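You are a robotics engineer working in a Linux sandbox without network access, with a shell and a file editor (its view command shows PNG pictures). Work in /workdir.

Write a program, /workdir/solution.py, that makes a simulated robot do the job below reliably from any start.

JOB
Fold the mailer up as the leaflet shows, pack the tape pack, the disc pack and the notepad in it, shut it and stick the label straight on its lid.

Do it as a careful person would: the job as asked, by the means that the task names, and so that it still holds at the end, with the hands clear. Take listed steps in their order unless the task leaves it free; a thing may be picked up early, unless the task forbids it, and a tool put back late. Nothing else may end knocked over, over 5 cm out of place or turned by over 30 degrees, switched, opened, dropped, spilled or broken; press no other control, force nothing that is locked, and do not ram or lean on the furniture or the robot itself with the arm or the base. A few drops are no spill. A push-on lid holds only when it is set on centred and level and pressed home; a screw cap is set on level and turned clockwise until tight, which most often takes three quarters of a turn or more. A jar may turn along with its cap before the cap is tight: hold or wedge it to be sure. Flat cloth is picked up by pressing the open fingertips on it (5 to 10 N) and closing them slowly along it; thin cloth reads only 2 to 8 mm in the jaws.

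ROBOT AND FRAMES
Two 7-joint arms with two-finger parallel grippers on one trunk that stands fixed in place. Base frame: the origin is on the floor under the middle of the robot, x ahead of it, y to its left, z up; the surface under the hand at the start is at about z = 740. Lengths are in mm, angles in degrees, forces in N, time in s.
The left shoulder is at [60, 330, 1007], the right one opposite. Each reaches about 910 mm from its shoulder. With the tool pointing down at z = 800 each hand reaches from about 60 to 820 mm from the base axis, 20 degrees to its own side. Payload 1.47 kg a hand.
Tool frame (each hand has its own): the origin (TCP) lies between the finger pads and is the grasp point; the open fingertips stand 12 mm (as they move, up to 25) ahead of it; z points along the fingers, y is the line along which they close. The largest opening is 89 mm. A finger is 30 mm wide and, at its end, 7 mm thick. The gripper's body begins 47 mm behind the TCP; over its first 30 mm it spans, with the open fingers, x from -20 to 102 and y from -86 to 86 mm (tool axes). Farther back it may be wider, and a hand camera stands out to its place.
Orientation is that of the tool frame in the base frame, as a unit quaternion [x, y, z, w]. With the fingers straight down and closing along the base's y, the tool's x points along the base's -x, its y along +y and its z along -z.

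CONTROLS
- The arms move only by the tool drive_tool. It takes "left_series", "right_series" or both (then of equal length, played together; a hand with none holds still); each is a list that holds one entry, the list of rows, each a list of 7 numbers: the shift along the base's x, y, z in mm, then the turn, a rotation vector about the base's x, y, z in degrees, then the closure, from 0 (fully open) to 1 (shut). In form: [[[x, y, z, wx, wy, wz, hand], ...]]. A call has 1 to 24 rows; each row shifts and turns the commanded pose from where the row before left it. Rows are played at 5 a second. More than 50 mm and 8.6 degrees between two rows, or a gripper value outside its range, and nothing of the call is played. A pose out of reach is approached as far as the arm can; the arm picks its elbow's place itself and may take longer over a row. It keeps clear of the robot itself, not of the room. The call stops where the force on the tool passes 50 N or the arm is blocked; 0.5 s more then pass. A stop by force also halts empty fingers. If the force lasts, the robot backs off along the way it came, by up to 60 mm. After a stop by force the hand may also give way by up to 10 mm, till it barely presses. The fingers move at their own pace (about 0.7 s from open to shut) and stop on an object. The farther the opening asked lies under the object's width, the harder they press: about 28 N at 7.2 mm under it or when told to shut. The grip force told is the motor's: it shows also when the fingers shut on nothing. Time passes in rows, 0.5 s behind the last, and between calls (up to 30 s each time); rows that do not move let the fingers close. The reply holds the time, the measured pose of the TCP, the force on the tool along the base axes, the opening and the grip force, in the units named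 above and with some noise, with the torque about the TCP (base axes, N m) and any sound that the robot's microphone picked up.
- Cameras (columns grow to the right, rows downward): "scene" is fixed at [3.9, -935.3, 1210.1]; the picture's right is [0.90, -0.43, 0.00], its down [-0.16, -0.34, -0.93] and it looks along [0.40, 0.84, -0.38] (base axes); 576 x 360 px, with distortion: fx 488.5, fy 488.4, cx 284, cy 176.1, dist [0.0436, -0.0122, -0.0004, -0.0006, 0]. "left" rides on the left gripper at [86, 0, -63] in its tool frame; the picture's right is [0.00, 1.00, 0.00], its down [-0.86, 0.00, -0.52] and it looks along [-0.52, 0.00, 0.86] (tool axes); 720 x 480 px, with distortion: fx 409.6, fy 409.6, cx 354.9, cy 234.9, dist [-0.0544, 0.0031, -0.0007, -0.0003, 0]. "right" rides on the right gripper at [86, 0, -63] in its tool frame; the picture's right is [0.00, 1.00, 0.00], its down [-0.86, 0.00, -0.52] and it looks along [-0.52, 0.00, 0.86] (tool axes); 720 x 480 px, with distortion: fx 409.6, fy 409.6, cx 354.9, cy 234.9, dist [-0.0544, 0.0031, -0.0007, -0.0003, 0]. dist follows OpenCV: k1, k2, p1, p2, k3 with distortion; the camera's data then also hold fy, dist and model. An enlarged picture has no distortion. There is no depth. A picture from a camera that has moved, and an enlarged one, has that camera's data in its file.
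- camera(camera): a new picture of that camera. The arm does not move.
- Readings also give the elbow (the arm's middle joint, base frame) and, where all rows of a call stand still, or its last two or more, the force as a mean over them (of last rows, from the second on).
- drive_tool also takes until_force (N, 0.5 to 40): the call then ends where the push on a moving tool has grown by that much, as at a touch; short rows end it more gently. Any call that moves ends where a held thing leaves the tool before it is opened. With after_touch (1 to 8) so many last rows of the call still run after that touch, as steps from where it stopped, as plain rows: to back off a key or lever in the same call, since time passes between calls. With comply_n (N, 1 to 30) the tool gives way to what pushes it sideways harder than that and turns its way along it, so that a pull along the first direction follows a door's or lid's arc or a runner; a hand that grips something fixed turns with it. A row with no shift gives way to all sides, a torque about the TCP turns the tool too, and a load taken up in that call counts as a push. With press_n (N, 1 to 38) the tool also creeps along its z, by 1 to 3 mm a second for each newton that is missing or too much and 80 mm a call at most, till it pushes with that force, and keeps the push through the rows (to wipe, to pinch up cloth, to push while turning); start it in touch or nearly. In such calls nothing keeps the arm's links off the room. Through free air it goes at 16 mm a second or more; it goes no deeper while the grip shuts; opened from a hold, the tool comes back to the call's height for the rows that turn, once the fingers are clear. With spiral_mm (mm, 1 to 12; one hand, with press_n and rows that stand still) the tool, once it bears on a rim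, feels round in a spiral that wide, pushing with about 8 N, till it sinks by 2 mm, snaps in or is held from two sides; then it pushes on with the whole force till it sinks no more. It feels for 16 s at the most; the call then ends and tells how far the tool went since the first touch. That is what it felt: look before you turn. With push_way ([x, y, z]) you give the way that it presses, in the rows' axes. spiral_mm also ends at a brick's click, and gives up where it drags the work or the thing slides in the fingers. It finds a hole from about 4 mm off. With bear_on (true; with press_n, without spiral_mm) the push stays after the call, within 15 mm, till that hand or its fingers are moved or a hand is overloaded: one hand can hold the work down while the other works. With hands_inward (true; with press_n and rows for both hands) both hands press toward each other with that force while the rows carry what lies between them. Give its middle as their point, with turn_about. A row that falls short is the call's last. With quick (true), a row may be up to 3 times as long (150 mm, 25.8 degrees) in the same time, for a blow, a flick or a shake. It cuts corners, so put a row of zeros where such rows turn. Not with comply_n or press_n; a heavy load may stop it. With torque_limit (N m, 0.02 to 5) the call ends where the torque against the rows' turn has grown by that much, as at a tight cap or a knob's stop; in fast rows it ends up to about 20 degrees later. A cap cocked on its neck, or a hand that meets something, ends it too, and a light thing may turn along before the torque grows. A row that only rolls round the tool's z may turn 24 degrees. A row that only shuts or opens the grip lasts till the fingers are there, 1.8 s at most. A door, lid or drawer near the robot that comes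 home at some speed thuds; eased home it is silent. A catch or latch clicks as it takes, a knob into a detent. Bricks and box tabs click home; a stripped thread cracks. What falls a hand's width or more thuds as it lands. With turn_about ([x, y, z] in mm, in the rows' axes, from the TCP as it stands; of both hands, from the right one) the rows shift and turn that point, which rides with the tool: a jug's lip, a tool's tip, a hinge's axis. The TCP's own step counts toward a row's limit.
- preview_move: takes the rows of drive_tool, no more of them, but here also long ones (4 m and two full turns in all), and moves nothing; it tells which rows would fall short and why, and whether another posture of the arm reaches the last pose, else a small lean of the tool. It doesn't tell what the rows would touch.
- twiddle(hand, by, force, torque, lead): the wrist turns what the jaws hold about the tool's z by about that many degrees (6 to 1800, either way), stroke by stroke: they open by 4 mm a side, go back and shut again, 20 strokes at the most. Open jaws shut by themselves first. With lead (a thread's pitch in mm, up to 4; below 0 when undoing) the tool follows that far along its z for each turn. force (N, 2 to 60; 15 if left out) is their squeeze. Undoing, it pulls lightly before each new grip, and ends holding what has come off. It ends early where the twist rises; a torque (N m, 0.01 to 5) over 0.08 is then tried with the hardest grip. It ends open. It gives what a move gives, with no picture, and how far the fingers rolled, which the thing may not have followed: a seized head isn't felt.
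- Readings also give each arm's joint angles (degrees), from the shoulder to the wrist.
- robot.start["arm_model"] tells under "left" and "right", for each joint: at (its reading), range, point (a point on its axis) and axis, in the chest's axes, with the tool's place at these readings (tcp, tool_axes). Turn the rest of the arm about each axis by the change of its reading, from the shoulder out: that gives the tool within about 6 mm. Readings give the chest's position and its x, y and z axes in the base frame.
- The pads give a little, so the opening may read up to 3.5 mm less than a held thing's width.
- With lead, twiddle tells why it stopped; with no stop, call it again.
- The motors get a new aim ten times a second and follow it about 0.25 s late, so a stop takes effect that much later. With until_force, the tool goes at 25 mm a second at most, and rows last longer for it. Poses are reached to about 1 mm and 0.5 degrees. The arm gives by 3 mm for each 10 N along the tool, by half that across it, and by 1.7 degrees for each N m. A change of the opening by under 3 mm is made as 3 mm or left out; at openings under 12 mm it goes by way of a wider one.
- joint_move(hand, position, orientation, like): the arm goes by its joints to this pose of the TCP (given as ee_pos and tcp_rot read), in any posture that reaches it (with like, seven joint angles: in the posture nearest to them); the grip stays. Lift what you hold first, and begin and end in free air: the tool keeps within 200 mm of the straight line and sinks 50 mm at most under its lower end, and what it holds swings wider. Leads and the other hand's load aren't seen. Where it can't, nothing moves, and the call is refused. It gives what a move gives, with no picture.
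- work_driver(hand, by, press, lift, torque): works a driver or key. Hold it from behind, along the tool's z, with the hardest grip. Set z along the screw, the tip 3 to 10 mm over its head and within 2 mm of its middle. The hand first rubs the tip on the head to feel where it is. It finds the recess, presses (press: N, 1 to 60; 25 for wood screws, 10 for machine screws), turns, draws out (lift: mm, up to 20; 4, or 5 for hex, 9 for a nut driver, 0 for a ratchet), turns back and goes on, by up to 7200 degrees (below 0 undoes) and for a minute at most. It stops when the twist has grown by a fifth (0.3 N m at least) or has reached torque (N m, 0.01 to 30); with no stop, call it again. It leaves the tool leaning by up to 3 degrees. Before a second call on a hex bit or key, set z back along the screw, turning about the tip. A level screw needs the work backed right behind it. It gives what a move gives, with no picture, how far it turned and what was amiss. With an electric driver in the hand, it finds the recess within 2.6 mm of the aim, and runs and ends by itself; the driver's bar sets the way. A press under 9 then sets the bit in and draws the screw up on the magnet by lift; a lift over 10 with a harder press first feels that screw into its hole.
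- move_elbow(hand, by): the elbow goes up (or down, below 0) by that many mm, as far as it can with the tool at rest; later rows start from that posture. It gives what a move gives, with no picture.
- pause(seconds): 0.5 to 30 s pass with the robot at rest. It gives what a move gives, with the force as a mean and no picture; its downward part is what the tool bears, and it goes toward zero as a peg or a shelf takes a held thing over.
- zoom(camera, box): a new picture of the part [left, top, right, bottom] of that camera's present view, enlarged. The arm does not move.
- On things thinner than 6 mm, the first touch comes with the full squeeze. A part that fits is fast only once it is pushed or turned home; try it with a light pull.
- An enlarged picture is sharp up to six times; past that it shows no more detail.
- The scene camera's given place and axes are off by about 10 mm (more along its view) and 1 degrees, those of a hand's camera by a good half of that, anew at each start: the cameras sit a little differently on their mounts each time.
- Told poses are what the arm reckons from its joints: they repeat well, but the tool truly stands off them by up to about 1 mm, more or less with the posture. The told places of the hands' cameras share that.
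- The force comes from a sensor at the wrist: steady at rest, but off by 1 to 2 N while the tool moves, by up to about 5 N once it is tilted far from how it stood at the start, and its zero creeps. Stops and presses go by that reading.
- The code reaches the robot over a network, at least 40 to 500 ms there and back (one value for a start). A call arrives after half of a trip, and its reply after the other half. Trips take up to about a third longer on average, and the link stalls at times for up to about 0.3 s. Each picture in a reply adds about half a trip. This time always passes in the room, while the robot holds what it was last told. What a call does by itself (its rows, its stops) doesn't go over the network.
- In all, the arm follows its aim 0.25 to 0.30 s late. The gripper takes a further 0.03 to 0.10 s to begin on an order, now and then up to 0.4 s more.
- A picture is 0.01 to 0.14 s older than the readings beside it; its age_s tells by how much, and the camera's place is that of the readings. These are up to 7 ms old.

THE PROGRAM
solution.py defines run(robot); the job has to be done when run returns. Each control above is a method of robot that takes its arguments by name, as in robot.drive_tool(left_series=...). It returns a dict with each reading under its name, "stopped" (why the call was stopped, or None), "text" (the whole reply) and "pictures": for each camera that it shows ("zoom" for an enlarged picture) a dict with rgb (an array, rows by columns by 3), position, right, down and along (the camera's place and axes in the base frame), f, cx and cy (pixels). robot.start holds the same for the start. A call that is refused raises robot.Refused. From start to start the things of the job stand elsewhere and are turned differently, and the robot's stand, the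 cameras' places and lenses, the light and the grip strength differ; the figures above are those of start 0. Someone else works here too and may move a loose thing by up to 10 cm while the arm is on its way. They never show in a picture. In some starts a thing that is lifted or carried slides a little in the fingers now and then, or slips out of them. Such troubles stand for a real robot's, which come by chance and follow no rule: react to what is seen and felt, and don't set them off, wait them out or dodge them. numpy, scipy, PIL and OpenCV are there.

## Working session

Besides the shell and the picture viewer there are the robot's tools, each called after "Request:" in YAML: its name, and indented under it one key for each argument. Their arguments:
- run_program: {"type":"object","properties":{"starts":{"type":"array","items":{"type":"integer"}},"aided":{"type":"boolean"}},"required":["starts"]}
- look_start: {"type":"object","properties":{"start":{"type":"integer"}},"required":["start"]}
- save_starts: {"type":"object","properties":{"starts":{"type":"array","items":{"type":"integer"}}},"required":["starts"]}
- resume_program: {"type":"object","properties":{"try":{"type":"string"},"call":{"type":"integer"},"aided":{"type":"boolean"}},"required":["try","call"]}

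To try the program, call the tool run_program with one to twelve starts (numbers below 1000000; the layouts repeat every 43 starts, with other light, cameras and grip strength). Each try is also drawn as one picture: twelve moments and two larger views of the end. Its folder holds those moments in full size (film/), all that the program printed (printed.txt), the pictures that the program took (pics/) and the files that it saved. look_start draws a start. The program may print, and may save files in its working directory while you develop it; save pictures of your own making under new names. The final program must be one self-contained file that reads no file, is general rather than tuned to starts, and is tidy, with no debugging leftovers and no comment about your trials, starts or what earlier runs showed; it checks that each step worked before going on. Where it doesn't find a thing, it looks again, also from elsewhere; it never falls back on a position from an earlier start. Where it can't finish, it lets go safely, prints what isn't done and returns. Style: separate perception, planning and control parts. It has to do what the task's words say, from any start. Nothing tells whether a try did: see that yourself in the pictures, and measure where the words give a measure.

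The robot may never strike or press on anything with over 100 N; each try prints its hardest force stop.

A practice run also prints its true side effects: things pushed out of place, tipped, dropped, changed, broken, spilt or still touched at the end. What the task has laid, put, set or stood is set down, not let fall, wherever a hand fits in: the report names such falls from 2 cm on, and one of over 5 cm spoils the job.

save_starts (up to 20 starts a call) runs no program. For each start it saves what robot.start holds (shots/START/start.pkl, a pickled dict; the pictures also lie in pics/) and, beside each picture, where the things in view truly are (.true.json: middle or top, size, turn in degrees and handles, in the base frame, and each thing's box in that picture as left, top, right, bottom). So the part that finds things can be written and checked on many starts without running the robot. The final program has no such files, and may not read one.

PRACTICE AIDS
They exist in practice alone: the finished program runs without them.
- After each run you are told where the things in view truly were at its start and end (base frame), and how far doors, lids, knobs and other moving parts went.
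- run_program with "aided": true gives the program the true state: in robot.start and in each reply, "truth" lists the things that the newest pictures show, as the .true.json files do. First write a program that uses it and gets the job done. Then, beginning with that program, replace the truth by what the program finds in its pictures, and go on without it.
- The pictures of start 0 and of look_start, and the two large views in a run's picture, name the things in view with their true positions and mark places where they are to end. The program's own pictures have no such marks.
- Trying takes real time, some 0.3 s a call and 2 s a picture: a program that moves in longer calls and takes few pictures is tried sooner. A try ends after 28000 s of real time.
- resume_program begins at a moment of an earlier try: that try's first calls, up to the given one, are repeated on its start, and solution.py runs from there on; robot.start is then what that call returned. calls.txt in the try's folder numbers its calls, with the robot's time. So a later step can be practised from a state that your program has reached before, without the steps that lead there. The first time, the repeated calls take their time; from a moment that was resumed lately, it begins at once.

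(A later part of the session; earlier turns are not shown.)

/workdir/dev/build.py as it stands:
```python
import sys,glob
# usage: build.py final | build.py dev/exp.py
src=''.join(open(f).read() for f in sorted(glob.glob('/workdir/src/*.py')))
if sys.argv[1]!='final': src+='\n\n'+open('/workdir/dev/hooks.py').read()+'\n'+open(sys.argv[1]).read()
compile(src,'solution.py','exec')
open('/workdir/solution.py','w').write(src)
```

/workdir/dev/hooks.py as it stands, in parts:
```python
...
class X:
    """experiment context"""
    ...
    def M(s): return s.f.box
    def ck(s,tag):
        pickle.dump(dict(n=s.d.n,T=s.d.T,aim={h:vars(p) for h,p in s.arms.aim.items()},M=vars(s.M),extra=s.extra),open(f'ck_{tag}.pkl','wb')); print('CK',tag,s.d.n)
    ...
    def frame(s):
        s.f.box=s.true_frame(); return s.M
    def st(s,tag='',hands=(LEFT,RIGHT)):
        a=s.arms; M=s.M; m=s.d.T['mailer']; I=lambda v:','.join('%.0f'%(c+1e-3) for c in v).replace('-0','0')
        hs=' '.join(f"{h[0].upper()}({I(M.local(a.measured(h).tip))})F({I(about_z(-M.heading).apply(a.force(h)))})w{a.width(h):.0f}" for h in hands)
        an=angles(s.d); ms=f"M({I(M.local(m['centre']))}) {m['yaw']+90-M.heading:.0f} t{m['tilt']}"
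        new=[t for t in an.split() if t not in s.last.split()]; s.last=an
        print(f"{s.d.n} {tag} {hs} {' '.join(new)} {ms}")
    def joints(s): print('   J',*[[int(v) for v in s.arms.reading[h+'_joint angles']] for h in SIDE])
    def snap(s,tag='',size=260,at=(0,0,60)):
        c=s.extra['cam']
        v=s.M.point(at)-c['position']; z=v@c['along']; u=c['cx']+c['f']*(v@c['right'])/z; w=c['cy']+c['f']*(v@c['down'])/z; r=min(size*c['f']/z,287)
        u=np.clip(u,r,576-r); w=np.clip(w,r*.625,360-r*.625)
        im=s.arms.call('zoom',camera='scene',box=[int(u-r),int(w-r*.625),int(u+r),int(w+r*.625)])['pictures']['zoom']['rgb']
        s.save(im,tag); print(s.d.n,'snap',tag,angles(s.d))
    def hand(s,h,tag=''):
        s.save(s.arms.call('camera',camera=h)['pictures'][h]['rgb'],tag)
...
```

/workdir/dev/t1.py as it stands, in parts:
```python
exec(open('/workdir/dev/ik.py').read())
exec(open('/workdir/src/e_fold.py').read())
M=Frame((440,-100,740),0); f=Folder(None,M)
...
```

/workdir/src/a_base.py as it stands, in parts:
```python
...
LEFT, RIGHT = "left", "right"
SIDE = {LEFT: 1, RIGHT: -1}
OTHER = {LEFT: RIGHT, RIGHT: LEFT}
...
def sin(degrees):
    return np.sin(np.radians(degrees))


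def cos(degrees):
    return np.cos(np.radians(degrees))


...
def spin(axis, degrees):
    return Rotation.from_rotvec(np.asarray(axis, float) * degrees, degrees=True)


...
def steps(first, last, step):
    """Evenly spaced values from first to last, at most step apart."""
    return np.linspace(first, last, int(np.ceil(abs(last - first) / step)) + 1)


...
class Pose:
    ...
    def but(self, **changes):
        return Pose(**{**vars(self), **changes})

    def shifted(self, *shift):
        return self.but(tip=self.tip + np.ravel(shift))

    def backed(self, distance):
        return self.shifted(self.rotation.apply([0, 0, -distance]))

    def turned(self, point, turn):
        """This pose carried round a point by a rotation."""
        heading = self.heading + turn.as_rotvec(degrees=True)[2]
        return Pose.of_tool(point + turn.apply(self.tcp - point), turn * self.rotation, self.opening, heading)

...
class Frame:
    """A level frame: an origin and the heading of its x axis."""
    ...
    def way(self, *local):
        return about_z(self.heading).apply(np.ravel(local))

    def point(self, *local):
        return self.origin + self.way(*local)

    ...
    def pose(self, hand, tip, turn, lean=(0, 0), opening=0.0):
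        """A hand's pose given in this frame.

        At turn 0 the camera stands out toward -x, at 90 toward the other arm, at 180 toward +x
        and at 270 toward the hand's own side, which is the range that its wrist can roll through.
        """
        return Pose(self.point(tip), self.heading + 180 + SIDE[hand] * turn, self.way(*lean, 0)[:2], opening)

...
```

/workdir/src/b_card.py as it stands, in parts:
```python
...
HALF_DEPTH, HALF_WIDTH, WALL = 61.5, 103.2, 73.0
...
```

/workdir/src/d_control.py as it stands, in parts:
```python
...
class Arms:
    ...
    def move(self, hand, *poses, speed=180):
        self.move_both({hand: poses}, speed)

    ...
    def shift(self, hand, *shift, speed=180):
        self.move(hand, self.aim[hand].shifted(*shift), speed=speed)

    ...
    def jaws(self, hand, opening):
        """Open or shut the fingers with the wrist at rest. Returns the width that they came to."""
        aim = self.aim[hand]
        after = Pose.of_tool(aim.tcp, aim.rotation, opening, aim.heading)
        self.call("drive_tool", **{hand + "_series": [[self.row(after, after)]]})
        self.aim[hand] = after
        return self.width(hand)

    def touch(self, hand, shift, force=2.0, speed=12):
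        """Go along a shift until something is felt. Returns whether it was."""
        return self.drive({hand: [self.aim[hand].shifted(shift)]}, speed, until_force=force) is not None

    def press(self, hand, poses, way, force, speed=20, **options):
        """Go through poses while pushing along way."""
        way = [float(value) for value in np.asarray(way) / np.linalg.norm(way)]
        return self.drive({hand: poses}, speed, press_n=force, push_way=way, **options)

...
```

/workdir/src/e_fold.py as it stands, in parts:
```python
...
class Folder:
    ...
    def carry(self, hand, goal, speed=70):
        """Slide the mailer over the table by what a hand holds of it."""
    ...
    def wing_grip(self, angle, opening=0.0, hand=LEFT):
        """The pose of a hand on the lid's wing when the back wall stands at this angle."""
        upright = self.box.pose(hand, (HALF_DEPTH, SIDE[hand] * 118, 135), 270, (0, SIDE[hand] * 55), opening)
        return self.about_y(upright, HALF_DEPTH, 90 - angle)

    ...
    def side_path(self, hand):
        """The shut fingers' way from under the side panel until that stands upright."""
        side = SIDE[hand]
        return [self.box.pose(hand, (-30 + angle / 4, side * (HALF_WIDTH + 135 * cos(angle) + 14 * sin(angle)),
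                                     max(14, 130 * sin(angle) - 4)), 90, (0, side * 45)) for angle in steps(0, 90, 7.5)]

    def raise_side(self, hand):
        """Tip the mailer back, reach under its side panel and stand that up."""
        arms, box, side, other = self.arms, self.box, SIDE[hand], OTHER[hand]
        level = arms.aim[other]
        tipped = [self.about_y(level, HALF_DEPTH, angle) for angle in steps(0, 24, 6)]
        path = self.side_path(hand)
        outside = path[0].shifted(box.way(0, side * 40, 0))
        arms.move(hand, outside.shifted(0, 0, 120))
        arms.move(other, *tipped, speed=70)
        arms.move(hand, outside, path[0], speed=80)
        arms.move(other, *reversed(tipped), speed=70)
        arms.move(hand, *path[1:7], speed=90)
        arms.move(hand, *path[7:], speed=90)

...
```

Request:
resume_program:
  try: "runs/029_start5"
  call: 104
  aided: true

```text
start 5: the program ran to its end; ended at 239 s after 9 calls; force stops 0; side effects: parcel right dust is still touched; picture: runs/030_start5/film.png
truly, at the start (base frame, mm): mailer middle [486.0, -121.0, 741.0], turned -93.0 degrees; tape pack middle [420.0, 291.0, 756.0], turned -91.0 degrees; mailer inside top [490.0, -121.0, 743.0], turned -93.0 degrees; disc pack middle [520.0, 284.0, 756.0], turned -98.0 degrees; notepad middle [620.0, 277.0, 756.0], turned -89.0 degrees; label middle [393.0, -451.0, 815.0], turned -116.0 degrees; mailer right front ear middle [382.0, -243.0, 741.0], turned to -0.0 degrees (shut 90.0, open 0.0); mailer front wall middle [388.0, -115.0, 741.0], turned to 0.0 degrees (shut 90.0, open 0.0); mailer right outer wall middle [477.0, -261.0, 741.0], turned to 0.0 degrees (shut 90.0, open 0.0); mailer right wall top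 middle [475.0, -300.0, 741.0], turned to 0.0 degrees (shut 90.0, open 0.0); mailer right inner wall middle [473.0, -340.0, 741.0], turned to 0.0 degrees (shut 90.0, open 0.0); mailer right back ear middle [575.0, -254.0, 741.0], turned to 0.0 degrees (shut 90.0, open 0.0); mailer back wall middle [584.0, -127.0, 741.0], turned to -0.0 degrees (shut 90.0, open 0.0); mailer left front ear middle [397.0, 12.0, 741.0], turned to -0.0 degrees (shut 90.0, open 0.0); goods board middle [520.0, 284.0, 744.0], turned -94.0 degrees; mailer left inner wall middle [498.0, 98.0, 741.0], turned to 0.0 degrees (shut 90.0, open 0.0)
truly, at the end (base frame, mm): mailer middle [442.0, -105.0, 742.0], turned -92.0 degrees; tape pack middle [420.0, 291.0, 756.0], turned -91.0 degrees; mailer inside top [446.0, -105.0, 744.0], turned -92.0 degrees; disc pack middle [520.0, 284.0, 756.0], turned -98.0 degrees; notepad middle [620.0, 277.0, 756.0], turned -89.0 degrees; label middle [393.0, -451.0, 815.0], turned -116.0 degrees; mailer left outer wall middle [445.0, -1.0, 778.0], turned to 89.8 degrees (shut 90.0, open 0.0); mailer left inner wall middle [445.0, -10.0, 781.0], turned to 107.4 degrees (shut 90.0, open 0.0); mailer right lid wing middle [498.0, -225.0, 876.0], turned to -0.5 degrees (shut 90.0, open 0.0); mailer left front ear middle [409.0, -3.0, 778.0], turned to 89.6 degrees (shut 90.0, open 0.0); mailer left wall top middle [445.0, -4.0, 816.0], turned to 69.4 degrees (shut 90.0, open 0.0); mailer left back ear middle [478.0, -6.0, 776.0], turned to 89.6 degrees (shut 90.0, open 0.0); mailer front wall middle [378.0, -103.0, 778.0], turned to 87.0 degrees (shut 90.0, open 0.0); mailer right back ear middle [472.0, -209.0, 777.0], turned to 83.5 degrees (shut 90.0, open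 0.0); mailer back wall middle [503.0, -106.0, 779.0], turned to 91.1 degrees (shut 90.0, open 0.0); mailer lid middle [502.0, -106.0, 875.0], turned to -1.1 degrees (shut 90.0, open 0.0)
truly, parts that move: mailer right front ear turns from 90 (shut) to 0 (open) degrees: -0 at the start, -0 to 81.6 on the way, 81.5 at the end; mailer front wall turns from 90 (shut) to 0 (open) degrees: 0 at the start, 0 to 87 on the way, 87 at the end; mailer right outer wall turns from 90 (shut) to 0 (open) degrees: 0 at the start, 0 to 0 on the way, 0 at the end; mailer right wall top turns from 90 (shut) to 0 (open) degrees: 0 at the start, 0 to 0 on the way, 0 at the end; mailer right inner wall turns from 90 (shut) to 0 (open) degrees: 0 at the start, 0 to 0 on the way, 0 at the end; mailer right back ear turns from 90 (shut) to 0 (open) degrees: 0 at the start, 0 to 83.6 on the way, 83.5 at the end; mailer back wall turns from 90 (shut) to 0 (open) degrees: -0 at the start, -0 to 91.1 on the way, 91.1 at the end; mailer left front ear turns from 90 (shut) to 0 (open) degrees: -0 at the start, -0 to 90 on the way, 89.6 at the end
105 run L(-6,90,12)F(0,0,2)w35 B=90 F=87 lBE=90 lFE=90 lIW=60 lLW?1 lOW=89 lWT=98 rBE=84 rFE?82 M(1,2,2) -1 t0
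CK deep 105
106 run L(-5,94,11)F(0,-1,1)w28 lIW=68 lWT=95 rFE=82 M(2,3,2) -1 t0
3.5
107 run L(-5,96,12)F(0,-2,2)w24 lIW=83 lWT=85 rFE?82 M(2,3,2) -1 t0
6.9
108 run L(-5,99,12)F(0,-3,2)w18 B=91 lIW=97 lWT=75 M(2,3,2) -1 t0
9.8
109 run L(-5,102,14)F(0,-2,4)w10 lIW=111 lOW=90 lWT=69 Lid=-1 rFE=82 M(3,2,2) 0 t0
23.5
110 run   M(3,2,2) 0 t0
111 snap shut B=91 F=87 lBE=90 lFE=90 lIW=111 lLW?1 lOW=90 lWT=69 Lid=-1 rBE=84 rFE?82
112 run L(-4,103,13)F(0,0,0)w30 lIW=107 rFE?82 M(3,1,2) -1 t0
113 snap open B=91 F=87 lBE=90 lFE=90 lIW=107 lLW?1 lOW=90 lWT=69 Lid=-1 rBE=84 rFE?82
CK open 113
```

```bash
cd /workdir; cat > dev/exp.py <<'E'
def run(robot):
    x=X(robot,('030','open')); a=x.arms; f=x.f; M=x.frame()
    def P(y,z,o): return M.pose(LEFT,(-5,y,z),0,(0,0),o)
    x.hand(LEFT); x.st('now')
    a.move(LEFT,P(99.7,16,20),P(99.7,16,0),speed=30)
    a.press(LEFT,[a.aim[LEFT]]*5,(0,0,-1),15); print(a.reading['text'][-200:])
    a.move(LEFT,P(99.7,16,30),P(99.7,90,30),P(98,90,0),speed=80)
    a.touch(LEFT,(0,0,-15))
    a.press(LEFT,[a.aim[LEFT]]*8,(0,0,-1),12); print(a.reading['text'][-200:])
    a.press(LEFT,[a.aim[LEFT]]*8,(0,0,-1),25)
    a.move(LEFT,P(98,100,0)); x.snap('pressed',200); x.ck('pressed')
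E
python3 dev/build.py dev/exp.py
```

```text
(no output)
```

Request:
resume_program:
  try: "runs/030_start5"
  call: 113
  aided: true

```text
start 5: the program ran to its end; ended at 251 s after 9 calls; force stops 0; side effects: parcel right dust is still touched; picture: runs/031_start5/film.png
truly, at the start (base frame, mm): mailer middle [486.0, -121.0, 741.0], turned -93.0 degrees; tape pack middle [420.0, 291.0, 756.0], turned -91.0 degrees; mailer inside top [490.0, -121.0, 743.0], turned -93.0 degrees; disc pack middle [520.0, 284.0, 756.0], turned -98.0 degrees; notepad middle [620.0, 277.0, 756.0], turned -89.0 degrees; label middle [393.0, -451.0, 815.0], turned -116.0 degrees; mailer right front ear middle [382.0, -243.0, 741.0], turned to -0.0 degrees (shut 90.0, open 0.0); mailer front wall middle [388.0, -115.0, 741.0], turned to 0.0 degrees (shut 90.0, open 0.0); mailer right outer wall middle [477.0, -261.0, 741.0], turned to 0.0 degrees (shut 90.0, open 0.0); mailer right wall top middle [475.0, -300.0, 741.0], turned to 0.0 degrees (shut 90.0, open 0.0); mailer right inner wall middle [473.0, -340.0, 741.0], turned to 0.0 degrees (shut 90.0, open 0.0); mailer right back ear middle [575.0, -254.0, 741.0], turned to 0.0 degrees (shut 90.0, open 0.0); mailer back wall middle [584.0, -127.0, 741.0], turned to -0.0 degrees (shut 90.0, open 0.0); mailer left front ear middle [397.0, 12.0, 741.0], turned to -0.0 degrees (shut 90.0, open 0.0); goods board middle [520.0, 284.0, 744.0], turned -94.0 degrees; mailer left inner wall middle [498.0, 98.0, 741.0], turned to 0.0 degrees (shut 90.0, open 0.0)
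truly, at the end (base frame, mm): mailer middle [440.0, -104.0, 742.0], turned -92.0 degrees; tape pack middle [420.0, 291.0, 756.0], turned -91.0 degrees; mailer inside top [444.0, -104.0, 744.0], turned -92.0 degrees; disc pack middle [520.0, 284.0, 756.0], turned -98.0 degrees; notepad middle [620.0, 277.0, 756.0], turned -89.0 degrees; label middle [393.0, -451.0, 815.0], turned -116.0 degrees; mailer right lid wing middle [498.0, -225.0, 876.0], turned to -1.0 degrees (shut 90.0, open 0.0); mailer left inner wall middle [444.0, 9.0, 814.0], turned to 65.8 degrees (shut 90.0, open 0.0); mailer left wall top middle [446.0, 45.0, 802.0], turned to 49.7 degrees (shut 90.0, open 0.0); mailer left front ear middle [408.0, 0.0, 778.0], turned to 84.4 degrees (shut 90.0, open 0.0); mailer left back ear middle [478.0, -3.0, 778.0], turned to 86.3 degrees (shut 90.0, open 0.0); mailer left outer wall middle [445.0, 23.0, 770.0], turned to 51.0 degrees (shut 90.0, open 0.0); mailer right back ear middle [471.0, -208.0, 778.0], turned to 83.5 degrees (shut 90.0, open 0.0); mailer lid middle [502.0, -106.0, 876.0], turned to 0.4 degrees (shut 90.0, open 0.0); mailer front wall middle [377.0, -101.0, 778.0], turned to 86.8 degrees (shut 90.0, open 0.0); mailer back wall middle [502.0, -106.0, 779.0], turned to 89.2 degrees (shut 90.0, open 0.0)
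truly, parts that move: mailer right front ear turns from 90 (shut) to 0 (open) degrees: -0 at the start, -0 to 81.5 on the way, 81.5 at the end; mailer front wall turns from 90 (shut) to 0 (open) degrees: 0 at the start, 0 to 87 on the way, 86.8 at the end; mailer right outer wall turns from 90 (shut) to 0 (open) degrees: 0 at the start, 0 to 0 on the way, 0 at the end; mailer right wall top turns from 90 (shut) to 0 (open) degrees: 0 at the start, 0 to 0 on the way, 0 at the end; mailer right inner wall turns from 90 (shut) to 0 (open) degrees: 0 at the start, 0 to 0 on the way, 0 at the end; mailer right back ear turns from 90 (shut) to 0 (open) degrees: 0 at the start, 0 to 83.6 on the way, 83.5 at the end; mailer back wall turns from 90 (shut) to 0 (open) degrees: -0 at the start, -0 to 91.1 on the way, 89.2 at the end; mailer left front ear turns from 90 (shut) to 0 (open) degrees: -0 at the start, -0 to 95.5 on the way, 84.4 at the end
114 now L(-9,101,13)F(0,0,0)w30 R(60,-119,136)F(1,2,2)w3 B=91 F=87 lBE=90 lFE=90 lIW=107 lLW?1 lOW=90 lWT=69 Lid=-1 rBE=84 rFE?82 M(0,0,2) 0 t0
115 run L(-6,100,14)F(-1,1,1)w10 lIW=111 rFE=82 M(1,0,2) 0 t0
116 run L(-4,99,14)F(-6,5,15)w9  M(2,-1,2) 0 t0
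[173.0, -320.1, 1281.9]
left joints allow a turn about the tool's z of: [70.0, -360.0]
chest position: [-0.2, 0.2, 1007.0]
chest axes: [[1.0, 0.0, 0.0003], [0.0, 1.0, -0.0001], [-0.0003, 0.0001, 1.0]]
117 run L(-5,98,83)F(0,0,0)w0 B=90 lBE=87 lFE=84 lIW=62 lOW=51 lWT=53 rFE?82 M(-1,1,2) 0 t0
118 run L(-5,99,77)F(0,0,1)w0 lIW=63 lWT=55 M(-1,1,2) 0 t0
119 run L(-4,97,76)F(-3,2,12)w0 lFE=88 lOW=52 lWT=54 M(-1,0,2) 0 t0
elbow: [172.8, -320.1, 1282.0]
left joints allow a turn about the tool's z of: [40.0, -350.0]
chest position: [-0.1, 0.1, 1007.0]
chest axes: [[1.0, 0.0, 0.0002], [0.0, 1.0, 0.0], [-0.0002, 0.0, 1.0]]
120 run L(-4,95,75)F(-8,5,26)w0 lBE=93 lFE=96 lIW=68 lOW=53 lWT=50 M(-1,0,2) 0 t0
121 run L(-6,101,85)F(0,0,0)w0 B=89 lBE=86 lFE=84 lIW=66 lOW=51 rLW=-1 M(-2,2,2) 0 t0
122 snap pressed B=89 F=87 lBE=86 lFE=84 lIW=66 lLW?1 lOW=51 lWT=50 rBE=84 rFE?82 rLW=-1
CK pressed 122
```

```bash
cd /workdir; cat > dev/exp.py <<'E'
def run(robot):
    d=Dev(robot)
    r=d.drive_tool(left_series=[[[0,0,0,0,0,0,1]]]); print(r['text']); print([k for k in r])
    r=d.camera(camera='scene')
    for t in r['truth']:
        if 'left' in t['name'] or t['name'] in('mailer','mailer inside'): print(t)
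    c=r['pictures']['scene']; v=np.array([443,-12,748])-c['position']; z=v@c['along']; u=c['cx']+c['f']*(v@c['right'])/z; w=c['cy']+c['f']*(v@c['down'])/z
    r=d.zoom(camera='scene',box=[int(u-40),int(w-25),int(u+40),int(w+25)])
    im=r['pictures']['zoom']['rgb'][...,::-1].copy(); cv2.imwrite('dbg_01.png',cv2.resize((255*(im/255.)**.6).astype(np.uint8),(1152,720)))
E
python3 dev/build.py dev/exp.py
```

```text
(no output)
```

Request:
resume_program:
  try: "runs/030_start5"
  call: 110
  aided: true

```text
start 5: the program ran to its end; ended at 238 s after 3 calls; force stops 0; side effects: parcel right dust is still touched; parcel left side is still touched; parcel left inner is still touched; picture: runs/032_start5/film.png
truly, at the start (base frame, mm): mailer middle [486.0, -121.0, 741.0], turned -93.0 degrees; tape pack middle [420.0, 291.0, 756.0], turned -91.0 degrees; mailer inside top [490.0, -121.0, 743.0], turned -93.0 degrees; disc pack middle [520.0, 284.0, 756.0], turned -98.0 degrees; notepad middle [620.0, 277.0, 756.0], turned -89.0 degrees; label middle [393.0, -451.0, 815.0], turned -116.0 degrees; mailer right front ear middle [382.0, -243.0, 741.0], turned to -0.0 degrees (shut 90.0, open 0.0); mailer front wall middle [388.0, -115.0, 741.0], turned to 0.0 degrees (shut 90.0, open 0.0); mailer right outer wall middle [477.0, -261.0, 741.0], turned to 0.0 degrees (shut 90.0, open 0.0); mailer right wall top middle [475.0, -300.0, 741.0], turned to 0.0 degrees (shut 90.0, open 0.0); mailer right inner wall middle [473.0, -340.0, 741.0], turned to 0.0 degrees (shut 90.0, open 0.0); mailer right back ear middle [575.0, -254.0, 741.0], turned to 0.0 degrees (shut 90.0, open 0.0); mailer back wall middle [584.0, -127.0, 741.0], turned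 to -0.0 degrees (shut 90.0, open 0.0); mailer left front ear middle [397.0, 12.0, 741.0], turned to -0.0 degrees (shut 90.0, open 0.0); goods board middle [520.0, 284.0, 744.0], turned -94.0 degrees; mailer left inner wall middle [498.0, 98.0, 741.0], turned to 0.0 degrees (shut 90.0, open 0.0)
truly, at the end (base frame, mm): mailer middle [442.0, -104.0, 742.0], turned -91.0 degrees; tape pack middle [420.0, 291.0, 756.0], turned -91.0 degrees; mailer inside top [446.0, -104.0, 743.0], turned -91.0 degrees; disc pack middle [520.0, 284.0, 756.0], turned -98.0 degrees; notepad middle [620.0, 277.0, 756.0], turned -89.0 degrees; label middle [393.0, -451.0, 815.0], turned -116.0 degrees; mailer left outer wall middle [444.0, -1.0, 778.0], turned to 90.0 degrees (shut 90.0, open 0.0); mailer left inner wall middle [444.0, -7.0, 781.0], turned to 110.8 degrees (shut 90.0, open 0.0); mailer right lid wing middle [499.0, -225.0, 875.0], turned to -0.0 degrees (shut 90.0, open 0.0); mailer left front ear middle [409.0, -3.0, 778.0], turned to 89.6 degrees (shut 90.0, open 0.0); mailer left wall top middle [444.0, -4.0, 816.0], turned to 69.3 degrees (shut 90.0, open 0.0); mailer left back ear middle [477.0, -5.0, 776.0], turned to 89.6 degrees (shut 90.0, open 0.0); mailer front wall middle [378.0, -102.0, 778.0], turned to 87.0 degrees (shut 90.0, open 0.0); mailer back wall middle [503.0, -106.0, 779.0], turned to 91.1 degrees (shut 90.0, open 0.0); mailer right back ear middle [472.0, -208.0, 777.0], turned to 83.5 degrees (shut 90.0, open 0.0); mailer lid middle [502.0, -105.0, 875.0], turned to -1.0 degrees (shut 90.0, open 0.0)
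truly, parts that move: mailer right front ear turns from 90 (shut) to 0 (open) degrees: -0 at the start, -0 to -0 on the way, -0 at the end; mailer front wall turns from 90 (shut) to 0 (open) degrees: 0 at the start, 0 to 87 on the way, 87 at the end; mailer right outer wall turns from 90 (shut) to 0 (open) degrees: 0 at the start, 0 to 0 on the way, 0 at the end; mailer right wall top turns from 90 (shut) to 0 (open) degrees: 0 at the start, 0 to 0 on the way, 0 at the end; mailer right inner wall turns from 90 (shut) to 0 (open) degrees: 0 at the start, 0 to 0 on the way, 0 at the end; mailer right back ear turns from 90 (shut) to 0 (open) degrees: 0 at the start, 0 to 83.6 on the way, 83.5 at the end; mailer back wall turns from 90 (shut) to 0 (open) degrees: -0 at the start, -0 to 91.1 on the way, 91.1 at the end; mailer left front ear turns from 90 (shut) to 0 (open) degrees: -0 at the start, -0 to 89.6 on the way, 89.6 at the end
 -3.9, 778.1]
left_tcp_rot: [0.01, 1.0, -0.001, 0.0]
left_wrist_force: [-0.1, -1.9, 3.9]
left_mean force: [-0.08, -1.88, 3.94]
left_torque: [-0.06, 0.08, -0.34]
left_grip_width: 9.6
left_grasp_force: 22.7
left_joint angles: [50.2, 23.2, -8.7, 121.0, 6.0, 36.2, -143.8]
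left_elbow: [171.0, 210.2, 1256.0]
right_ee_pos: [497.9, -246.0, 889.7]
right_tcp_rot: [-0.621, 0.635, 0.321, 0.33]
right_wrist_force: [2.4, 4.1, 0.9]
right_mean force: [2.29, 4.17, 0.89]
right_torque: [-0.54, 0.1, 0.13]
right_grip_width: 2.8
right_grasp_force: 20.2
right_joint angles: [20.3, 13.4, -34.6, 127.2, 63.1, 76.5, 40.2]
right_elbow: [173.0, -319.9, 1282.0]
left joints allow a turn about the tool's z of: [70.0, -350.0]
chest position: [0.1, 0.1, 1007.0]
chest axes: [[1.0, 0.0, 0.0], [0.0, 1.0, 0.0], [0.0, 0.0, 1.0]]
['stopped', 'text', 'time', 'left_ee_pos', 'left_tcp_rot', 'left_wrist_force', 'left_mean force', 'left_torque', 'left_grip_width', 'left_grasp_force', 'left_joint angles', 'left_elbow', 'right_ee_pos', 'right_tcp_rot', 'right_wrist_force', 'right_mean force', 'right_torque', 'right_grip_width', 'right_grasp_force', 'right_joint angles', 'right_elbow', "left joints allow a turn about the tool's z of", 'chest position', 'chest axes', 'truth', 'pictures']
{'name': 'mailer', 'centre': [442.0, -104.0, 742.0], 'size': [206.0, 123.0, 3.0], 'yaw': -91.0, 'tilt': 0, 'foot_top_z': [740.0, 744.0]}
{'name': 'mailer inside', 'top': [446.0, -104.0, 743.0], 'size': [162.0, 96.0], 'yaw': -91.0}
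{'name': 'mailer left outer wall', 'centre': [445.0, -1.0, 778.0], 'moves': 'turns', 'axis': [1.0, -0.03, 0.0], 'pivot': [445.0, -1.0, 742.0], 'now': 90.0, 'shut_open': [90.0, 0.0]}
{'name': 'mailer left inner wall', 'centre': [444.0, -7.0, 781.0], 'handles': [[444.0, -7.0, 753.0]], 'moves': 'turns', 'axis': [1.0, -0.03, 0.0], 'pivot': [444.0, -7.0, 817.0], 'now': 110.8, 'shut_open': [90.0, 0.0]}
{'name': 'mailer left front ear', 'centre': [409.0, -3.0, 778.0], 'handles': [[431.0, -4.0, 775.0]], 'moves': 'turns', 'axis': [0.05, 0.0, -1.0], 'pivot': [381.0, -3.0, 779.0], 'now': 89.6, 'shut_open': [90.0, 0.0]}
{'name': 'mailer left wall top', 'centre': [444.0, -4.0, 816.0], 'moves': 'turns', 'axis': [1.0, -0.03, 0.0], 'pivot': [444.0, -1.0, 815.0], 'now': 69.3, 'shut_open': [90.0, 0.0]}
{'name': 'mailer left back ear', 'centre': [477.0, -5.0, 776.0], 'handles': [[456.0, -4.0, 772.0]], 'moves': 'turns', 'axis': [-0.02, 0.0, 1.0], 'pivot': [505.0, -6.0, 779.0], 'now': 89.6, 'shut_open': [90.0, 0.0]}
```

View /workdir/runs/032_start5/dbg_01.png

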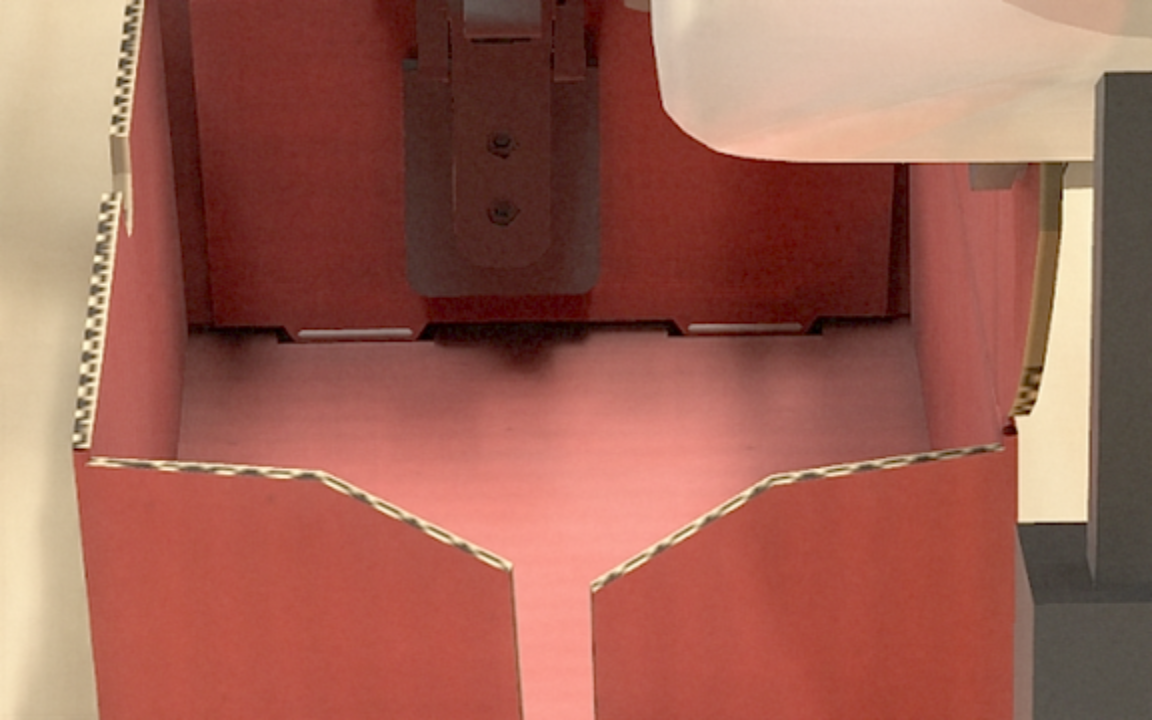

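```bash
cd /workdir; cat > dev/exp.py <<'E'
def run(robot):
    x=X(robot,('030','deep')); a=x.arms; f=x.f; M=x.frame()
    def P(y,z,o,l=-12): return M.pose(LEFT,(0,y,z),0,(l,0),o)
    a.move(LEFT,P(88,17,34),speed=40)
    a.move(LEFT,*[P(105-o/2,17,o) for o in (28,22,16,12)],speed=20); print(a.reading['left_grasp_force'])
    a.touch(LEFT,(0,0,-14),4)
    a.press(LEFT,[a.aim[LEFT]]*6,(0,0,-1),15)
    a.press(LEFT,[a.aim[LEFT]]*6,(0,0,-1),28)
    x.snap('shut',120,(0,97,30))
    a.move(LEFT,P(99,25,12),speed=30)
    a.jaws(LEFT,40); x.snap('open',120,(0,97,30)); x.ck('open')
E
python3 dev/build.py dev/exp.py
```

```text
(no output)
```

Request:
resume_program:
  try: "runs/030_start5"
  call: 105
  aided: true

```text
start 5: the program ran to its end; ended at 238 s after 9 calls; force stops 0; side effects: parcel right dust is still touched; parcel left roll is still touched; picture: runs/033_start5/film.png
truly, at the start (base frame, mm): mailer middle [486.0, -121.0, 741.0], turned -93.0 degrees; tape pack middle [420.0, 291.0, 756.0], turned -91.0 degrees; mailer inside top [490.0, -121.0, 743.0], turned -93.0 degrees; disc pack middle [520.0, 284.0, 756.0], turned -98.0 degrees; notepad middle [620.0, 277.0, 756.0], turned -89.0 degrees; label middle [393.0, -451.0, 815.0], turned -116.0 degrees; mailer right front ear middle [382.0, -243.0, 741.0], turned to -0.0 degrees (shut 90.0, open 0.0); mailer front wall middle [388.0, -115.0, 741.0], turned to 0.0 degrees (shut 90.0, open 0.0); mailer right outer wall middle [477.0, -261.0, 741.0], turned to 0.0 degrees (shut 90.0, open 0.0); mailer right wall top middle [475.0, -300.0, 741.0], turned to 0.0 degrees (shut 90.0, open 0.0); mailer right inner wall middle [473.0, -340.0, 741.0], turned to 0.0 degrees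 (shut 90.0, open 0.0); mailer right back ear middle [575.0, -254.0, 741.0], turned to 0.0 degrees (shut 90.0, open 0.0); mailer back wall middle [584.0, -127.0, 741.0], turned to -0.0 degrees (shut 90.0, open 0.0); mailer left front ear middle [397.0, 12.0, 741.0], turned to -0.0 degrees (shut 90.0, open 0.0); goods board middle [520.0, 284.0, 744.0], turned -94.0 degrees; mailer left inner wall middle [498.0, 98.0, 741.0], turned to 0.0 degrees (shut 90.0, open 0.0)
truly, at the end (base frame, mm): mailer middle [439.0, -102.0, 742.0], turned -93.0 degrees; mailer inside top [443.0, -102.0, 743.0], turned -93.0 degrees; disc pack middle [520.0, 284.0, 756.0], turned -98.0 degrees; notepad middle [620.0, 277.0, 756.0], turned -89.0 degrees; label middle [393.0, -451.0, 815.0], turned -116.0 degrees; mailer left inner wall middle [443.0, -9.0, 781.0], turned to 101.3 degrees (shut 90.0, open 0.0); mailer left outer wall middle [444.0, 2.0, 778.0], turned to 89.5 degrees (shut 90.0, open 0.0); mailer right lid wing middle [497.0, -224.0, 875.0], turned to -1.4 degrees (shut 90.0, open 0.0); mailer left front ear middle [408.0, 0.0, 778.0], turned to 89.5 degrees (shut 90.0, open 0.0); mailer left wall top middle [444.0, -1.0, 816.0], turned to 72.4 degrees (shut 90.0, open 0.0); mailer left back ear middle [478.0, -3.0, 777.0], turned to 89.5 degrees (shut 90.0, open 0.0); mailer front wall middle [376.0, -99.0, 778.0], turned to 87.0 degrees (shut 90.0, open 0.0); mailer back wall middle [501.0, -105.0, 779.0], turned to 89.0 degrees (shut 90.0, open 0.0); mailer right back ear middle [469.0, -206.0, 778.0], turned to 83.6 degrees (shut 90.0, open 0.0); mailer lid middle [502.0, -105.0, 875.0], turned to 0.7 degrees (shut 90.0, open 0.0); mailer right front ear middle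 [399.0, -204.0, 778.0], turned to 81.6 degrees (shut 90.0, open 0.0)
truly, parts that move: mailer right front ear turns from 90 (shut) to 0 (open) degrees: -0 at the start, -0 to 81.6 on the way, 81.6 at the end; mailer front wall turns from 90 (shut) to 0 (open) degrees: 0 at the start, 0 to 87 on the way, 87 at the end; mailer right outer wall turns from 90 (shut) to 0 (open) degrees: 0 at the start, 0 to 0 on the way, 0 at the end; mailer right wall top turns from 90 (shut) to 0 (open) degrees: 0 at the start, 0 to 0 on the way, 0 at the end; mailer right inner wall turns from 90 (shut) to 0 (open) degrees: 0 at the start, 0 to 0 on the way, 0 at the end; mailer right back ear turns from 90 (shut) to 0 (open) degrees: 0 at the start, 0 to 83.6 on the way, 83.6 at the end; mailer back wall turns from 90 (shut) to 0 (open) degrees: -0 at the start, -0 to 90.3 on the way, 89 at the end; mailer left front ear turns from 90 (shut) to 0 (open) degrees: -0 at the start, -0 to 89.5 on the way, 89.5 at the end
106 run L(0,88,16)F(0,0,-1)w35 B=89 F=87 lBE=90 lFE=90 lIW=59 lLW?1 lOW=89 lWT=98 rBE=84 rFE?82 rLW=-1 M(2,0,2) -1 t0
107 run L(1,98,18)F(0,-1,0)w18 B=90 lIW=96 lWT=76 rLW=-2 M(2,2,2) -1 t0
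12.4
108 run L(1,99,17)F(0,0,1)w16 lIW=100 lOW=90 lWT=73 M(2,2,2) -1 t0
109 run L(2,98,15)F(-3,3,14)w16 lIW=101 M(2,1,2) -1 t0
110 run L(3,98,12)F(-7,8,27)w17 lWT=72 M(2,1,2) -1 t0
111 snap shut B=90 F=87 lBE=90 lFE=90 lIW=101 lLW?1 lOW=90 lWT=72 rBE=84 rFE?82 rLW=-2
112 run L(-1,99,12)F(2,0,4)w16 B=89 lIW=102 rLW=-1 M(0,2,2) -1 t0
113 run L(-2,99,12)F(1,0,4)w40 lIW=101 M(-1,2,2) -1 t0
114 snap open B=89 F=87 lBE=90 lFE=90 lIW=101 lLW?1 lOW=90 lWT=72 rBE=84 rFE?82 rLW=-1
CK open 114
```

```bash
cd /workdir; cat > dev/exp.py <<'E'
def run(robot):
    x=X(robot,('030','deep')); a=x.arms; f=x.f; M=x.frame()
    def P(y,z,o,l=-12): return M.pose(LEFT,(0,y,z),0,(l,0),o)
    a.move(LEFT,P(88,19,34),speed=40)
    a.move(LEFT,*[P(105-max(o,10)/2,19,o) for o in (28,22,16,8,0,0)],speed=20); print(a.reading['left_grasp_force'])
    a.press(LEFT,[a.aim[LEFT]]*8,(0,0,-1),15)
    a.press(LEFT,[a.aim[LEFT]]*8,(0,0,-1),30)
    x.snap('shut',120,(0,97,30))
    a.press(LEFT,[a.aim[LEFT].but(opening=9)]*8,(0,0,-1),30)
    x.snap('loose',120,(0,97,30))
    a.move(LEFT,P(99,35,9),speed=30)
    a.jaws(LEFT,40); x.snap('open',120,(0,97,30)); x.ck('open')
E
python3 dev/build.py dev/exp.py
```

```text
(no output)
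```

Request:
resume_program:
  try: "runs/030_start5"
  call: 105
  aided: true

```text
start 5: the program ran to its end; ended at 241 s after 10 calls; force stops 0; side effects: parcel right dust is still touched; picture: runs/034_start5/film.png
truly, at the start (base frame, mm): mailer middle [486.0, -121.0, 741.0], turned -93.0 degrees; tape pack middle [420.0, 291.0, 756.0], turned -91.0 degrees; mailer inside top [490.0, -121.0, 743.0], turned -93.0 degrees; disc pack middle [520.0, 284.0, 756.0], turned -98.0 degrees; notepad middle [620.0, 277.0, 756.0], turned -89.0 degrees; label middle [393.0, -451.0, 815.0], turned -116.0 degrees; mailer right front ear middle [382.0, -243.0, 741.0], turned to -0.0 degrees (shut 90.0, open 0.0); mailer front wall middle [388.0, -115.0, 741.0], turned to 0.0 degrees (shut 90.0, open 0.0); mailer right outer wall middle [477.0, -261.0, 741.0], turned to 0.0 degrees (shut 90.0, open 0.0); mailer right wall top middle [475.0, -300.0, 741.0], turned to 0.0 degrees (shut 90.0, open 0.0); mailer right inner wall middle [473.0, -340.0, 741.0], turned to 0.0 degrees (shut 90.0, open 0.0); mailer right back ear middle [575.0, -254.0, 741.0], turned to 0.0 degrees (shut 90.0, open 0.0); mailer back wall middle [584.0, -127.0, 741.0], turned to -0.0 degrees (shut 90.0, open 0.0); mailer left front ear middle [397.0, 12.0, 741.0], turned to -0.0 degrees (shut 90.0, open 0.0); goods board middle [520.0, 284.0, 744.0], turned -94.0 degrees; mailer left inner wall middle [498.0, 98.0, 741.0], turned to 0.0 degrees (shut 90.0, open 0.0)
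truly, at the end (base frame, mm): mailer middle [441.0, -104.0, 742.0], turned -92.0 degrees; mailer inside top [445.0, -105.0, 743.0], turned -92.0 degrees; disc pack middle [520.0, 284.0, 756.0], turned -98.0 degrees; notepad middle [620.0, 277.0, 756.0], turned -89.0 degrees; label middle [393.0, -451.0, 815.0], turned -116.0 degrees; mailer left outer wall middle [444.0, -1.0, 778.0], turned to 89.6 degrees (shut 90.0, open 0.0); mailer left inner wall middle [444.0, -8.0, 778.0], turned to 86.1 degrees (shut 90.0, open 0.0); mailer right lid wing middle [498.0, -225.0, 875.0], turned to -0.6 degrees (shut 90.0, open 0.0); mailer left front ear middle [409.0, -3.0, 778.0], turned to 89.5 degrees (shut 90.0, open 0.0); mailer left wall top middle [444.0, -4.0, 814.0], turned to 93.3 degrees (shut 90.0, open 0.0); mailer left back ear middle [478.0, -5.0, 776.0], turned to 89.6 degrees (shut 90.0, open 0.0); mailer front wall middle [379.0, -102.0, 778.0], turned to 88.0 degrees (shut 90.0, open 0.0); mailer right back ear middle [471.0, -208.0, 777.0], turned to 83.5 degrees (shut 90.0, open 0.0); mailer back wall middle [502.0, -106.0, 779.0], turned to 90.8 degrees (shut 90.0, open 0.0); mailer lid middle [502.0, -106.0, 875.0], turned to -0.8 degrees (shut 90.0, open 0.0); mailer right front ear middle [403.0, -207.0, 778.0], turned to 81.5 degrees (shut 90.0, open 0.0)
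truly, parts that move: mailer right front ear turns from 90 (shut) to 0 (open) degrees: -0 at the start, -0 to 81.5 on the way, 81.5 at the end; mailer front wall turns from 90 (shut) to 0 (open) degrees: 0 at the start, 0 to 88 on the way, 88 at the end; mailer right outer wall turns from 90 (shut) to 0 (open) degrees: 0 at the start, 0 to 0 on the way, 0 at the end; mailer right wall top turns from 90 (shut) to 0 (open) degrees: 0 at the start, 0 to 0 on the way, 0 at the end; mailer right inner wall turns from 90 (shut) to 0 (open) degrees: 0 at the start, 0 to 0 on the way, 0 at the end; mailer right back ear turns from 90 (shut) to 0 (open) degrees: 0 at the start, 0 to 83.6 on the way, 83.5 at the end; mailer back wall turns from 90 (shut) to 0 (open) degrees: -0 at the start, -0 to 90.9 on the way, 90.8 at the end; mailer left front ear turns from 90 (shut) to 0 (open) degrees: -0 at the start, -0 to 89.8 on the way, 89.5 at the end
106 run L(0,88,18)F(0,0,-1)w35 B=90 F=87 lBE=90 lFE=90 lIW=59 lLW?1 lOW=89 lWT=98 rBE=84 rFE?82 rLW=-1 M(1,0,3) -1 t0
107 run L(0,100,20)F(-1,1,3)w10 lIW=109 lOW=90 lWT=71 M(2,0,2) 0 t0
22.8
108 run L(0,100,20)F(-5,4,15)w10 lIW=108 lWT=72 M(2,-1,2) 0 t0
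   >> 109 heard: click, click
109 run L(2,100,16)F(-8,8,28)w10 B=91 lIW=100 lWT=80 M(3,-1,2) 0 t0
110 snap shut B=91 F=87 lBE=90 lFE=90 lIW=100 lLW?1 lOW=90 lWT=80 rBE=84 rFE?82
111 run L(2,98,9)F(-7,8,30)w10 F=88 lIW=85 lWT=95 M(3,-1,2) 0 t0
112 snap loose B=91 F=88 lBE=90 lFE=90 lIW=85 lLW?1 lOW=90 lWT=95 rBE=84 rFE?82
113 run L(-2,101,18)F(0,1,-2)w10 lIW=86 lWT=94 Lid=2 rLW=-1 M(-1,1,6) 0 t3
114 run L(-2,101,19)F(0,0,0)w40 lWT=93 M(1,0,2) 0 t0
115 snap open B=91 F=88 lBE=90 lFE=90 lIW=86 lLW?1 lOW=90 lWT=93 rBE=84 rFE?82
CK open 115
```

```bash
cd /workdir
python3 - <<'E'
s=open('src/e_fold.py').read()
a=s.index('    def raise_side')
s=s[:a]+'''    def raise_side(self, hand, tipped):
        """While the other hand tips the mailer through these poses, reach under its side panel and stand that up."""
        arms, box, other = self.arms, self.box, OTHER[hand]
        path = self.side_path(hand)
        outside = path[0].shifted(box.way(0, SIDE[hand] * 40, 0))
        arms.move(hand, outside.shifted(0, 0, 120).but(opening=0))
        arms.move(other, *tipped, speed=70)
        arms.move(hand, outside, path[0], speed=80)
        arms.move(other, *reversed(tipped), speed=70)
        arms.move(hand, *path[1:], speed=90)

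    def rolling_pose(self, hand, angle):
        """The inner fingertip on the inner wall when that has been rolled over by this angle."""
        side = SIDE[hand]
        radius = np.interp(angle, (100, 150), (50, 64))
        inner = np.interp(angle, (0, 90, 150), (103, 98, 97)) - radius * sin(angle) + 12 * max(cos(angle), 0)
        opening = np.interp(angle, (55, 90), (0, 1)) * (np.interp(angle, (100, 135), (112, 106)) - inner)
        height = max(77 + radius * cos(angle), 19)
        lean = np.interp(angle, (70, 130), (0, -12)), side * np.interp(angle, (0, 70), (45, 0))
        return self.box.pose(hand, (-3, side * (inner + opening / 2), height), np.interp(angle, (0, 70), (90, 0)),
                             lean, opening)

    def side_grip(self, hand, opening=0.0):
        """The pose of a hand astride a double side wall, its palm just over the wall's top."""
        return self.box.pose(hand, (-3, SIDE[hand] * 100, 19), 0, (-12, 0), opening)

    def roll_side(self, hand, first, last):
        self.arms.move(hand, *[self.rolling_pose(hand, angle) for angle in steps(first, last, 7)[1:]], speed=50)

    def lock_side(self, hand):
        """Squeeze the double wall shut and press on its top until the tabs click into the floor."""
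        arms = self.arms
        arms.move(hand, self.rolling_pose(hand, 172), *[self.side_grip(hand)] * 3, speed=20)
        arms.press(hand, [arms.aim[hand].but(opening=9)] * 14, (0, 0, -1), 30)
        arms.shift(hand, 0, 0, 14, speed=40)
        arms.move(hand, self.side_grip(hand), speed=30)

    def take_wing(self, hand, angle):
        """Take the lid by its wing and stand the back wall upright."""
        ready = self.wing_grip(angle, 70, hand)
        self.arms.move(hand, ready.backed(70).shifted(0, 0, 30), ready.backed(70))
        self.arms.move(hand, ready, *[self.wing_grip(part, 0, hand) for part in steps(angle, 90, 5)], speed=70)

    def leave_wing(self, hand):
        self.arms.move(hand, self.wing_grip(88, 50, hand), speed=40)
        self.arms.move(hand, self.arms.aim[hand].backed(70))
'''
open('src/e_fold.py','w').write(s)
E
cat > dev/exp.py <<'E'
def run(robot):
    x=X(robot,('034','open')); a=x.arms; f=x.f; M=x.frame()
    a.move(LEFT,f.side_grip(LEFT),speed=30)
    f.leave_wing(RIGHT)
    f.carry(LEFT,Frame((440,20,740),0)); M=f.box; x.ck('carried')
    level=a.aim[LEFT]
    f.raise_side(RIGHT,[level.turned(M.point(0,104.7,0),spin(M.way(-1,0,0),t)) for t in steps(0,9,3)]); x.snap('raised'); x.ck('raised')
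    f.roll_side(RIGHT,0,90); f.roll_side(RIGHT,90,130); f.roll_side(RIGHT,130,165); x.joints()
    f.lock_side(RIGHT); x.snap('locked'); x.ck('locked')
E
python3 dev/build.py dev/exp.py
```

```text
(no output)
```

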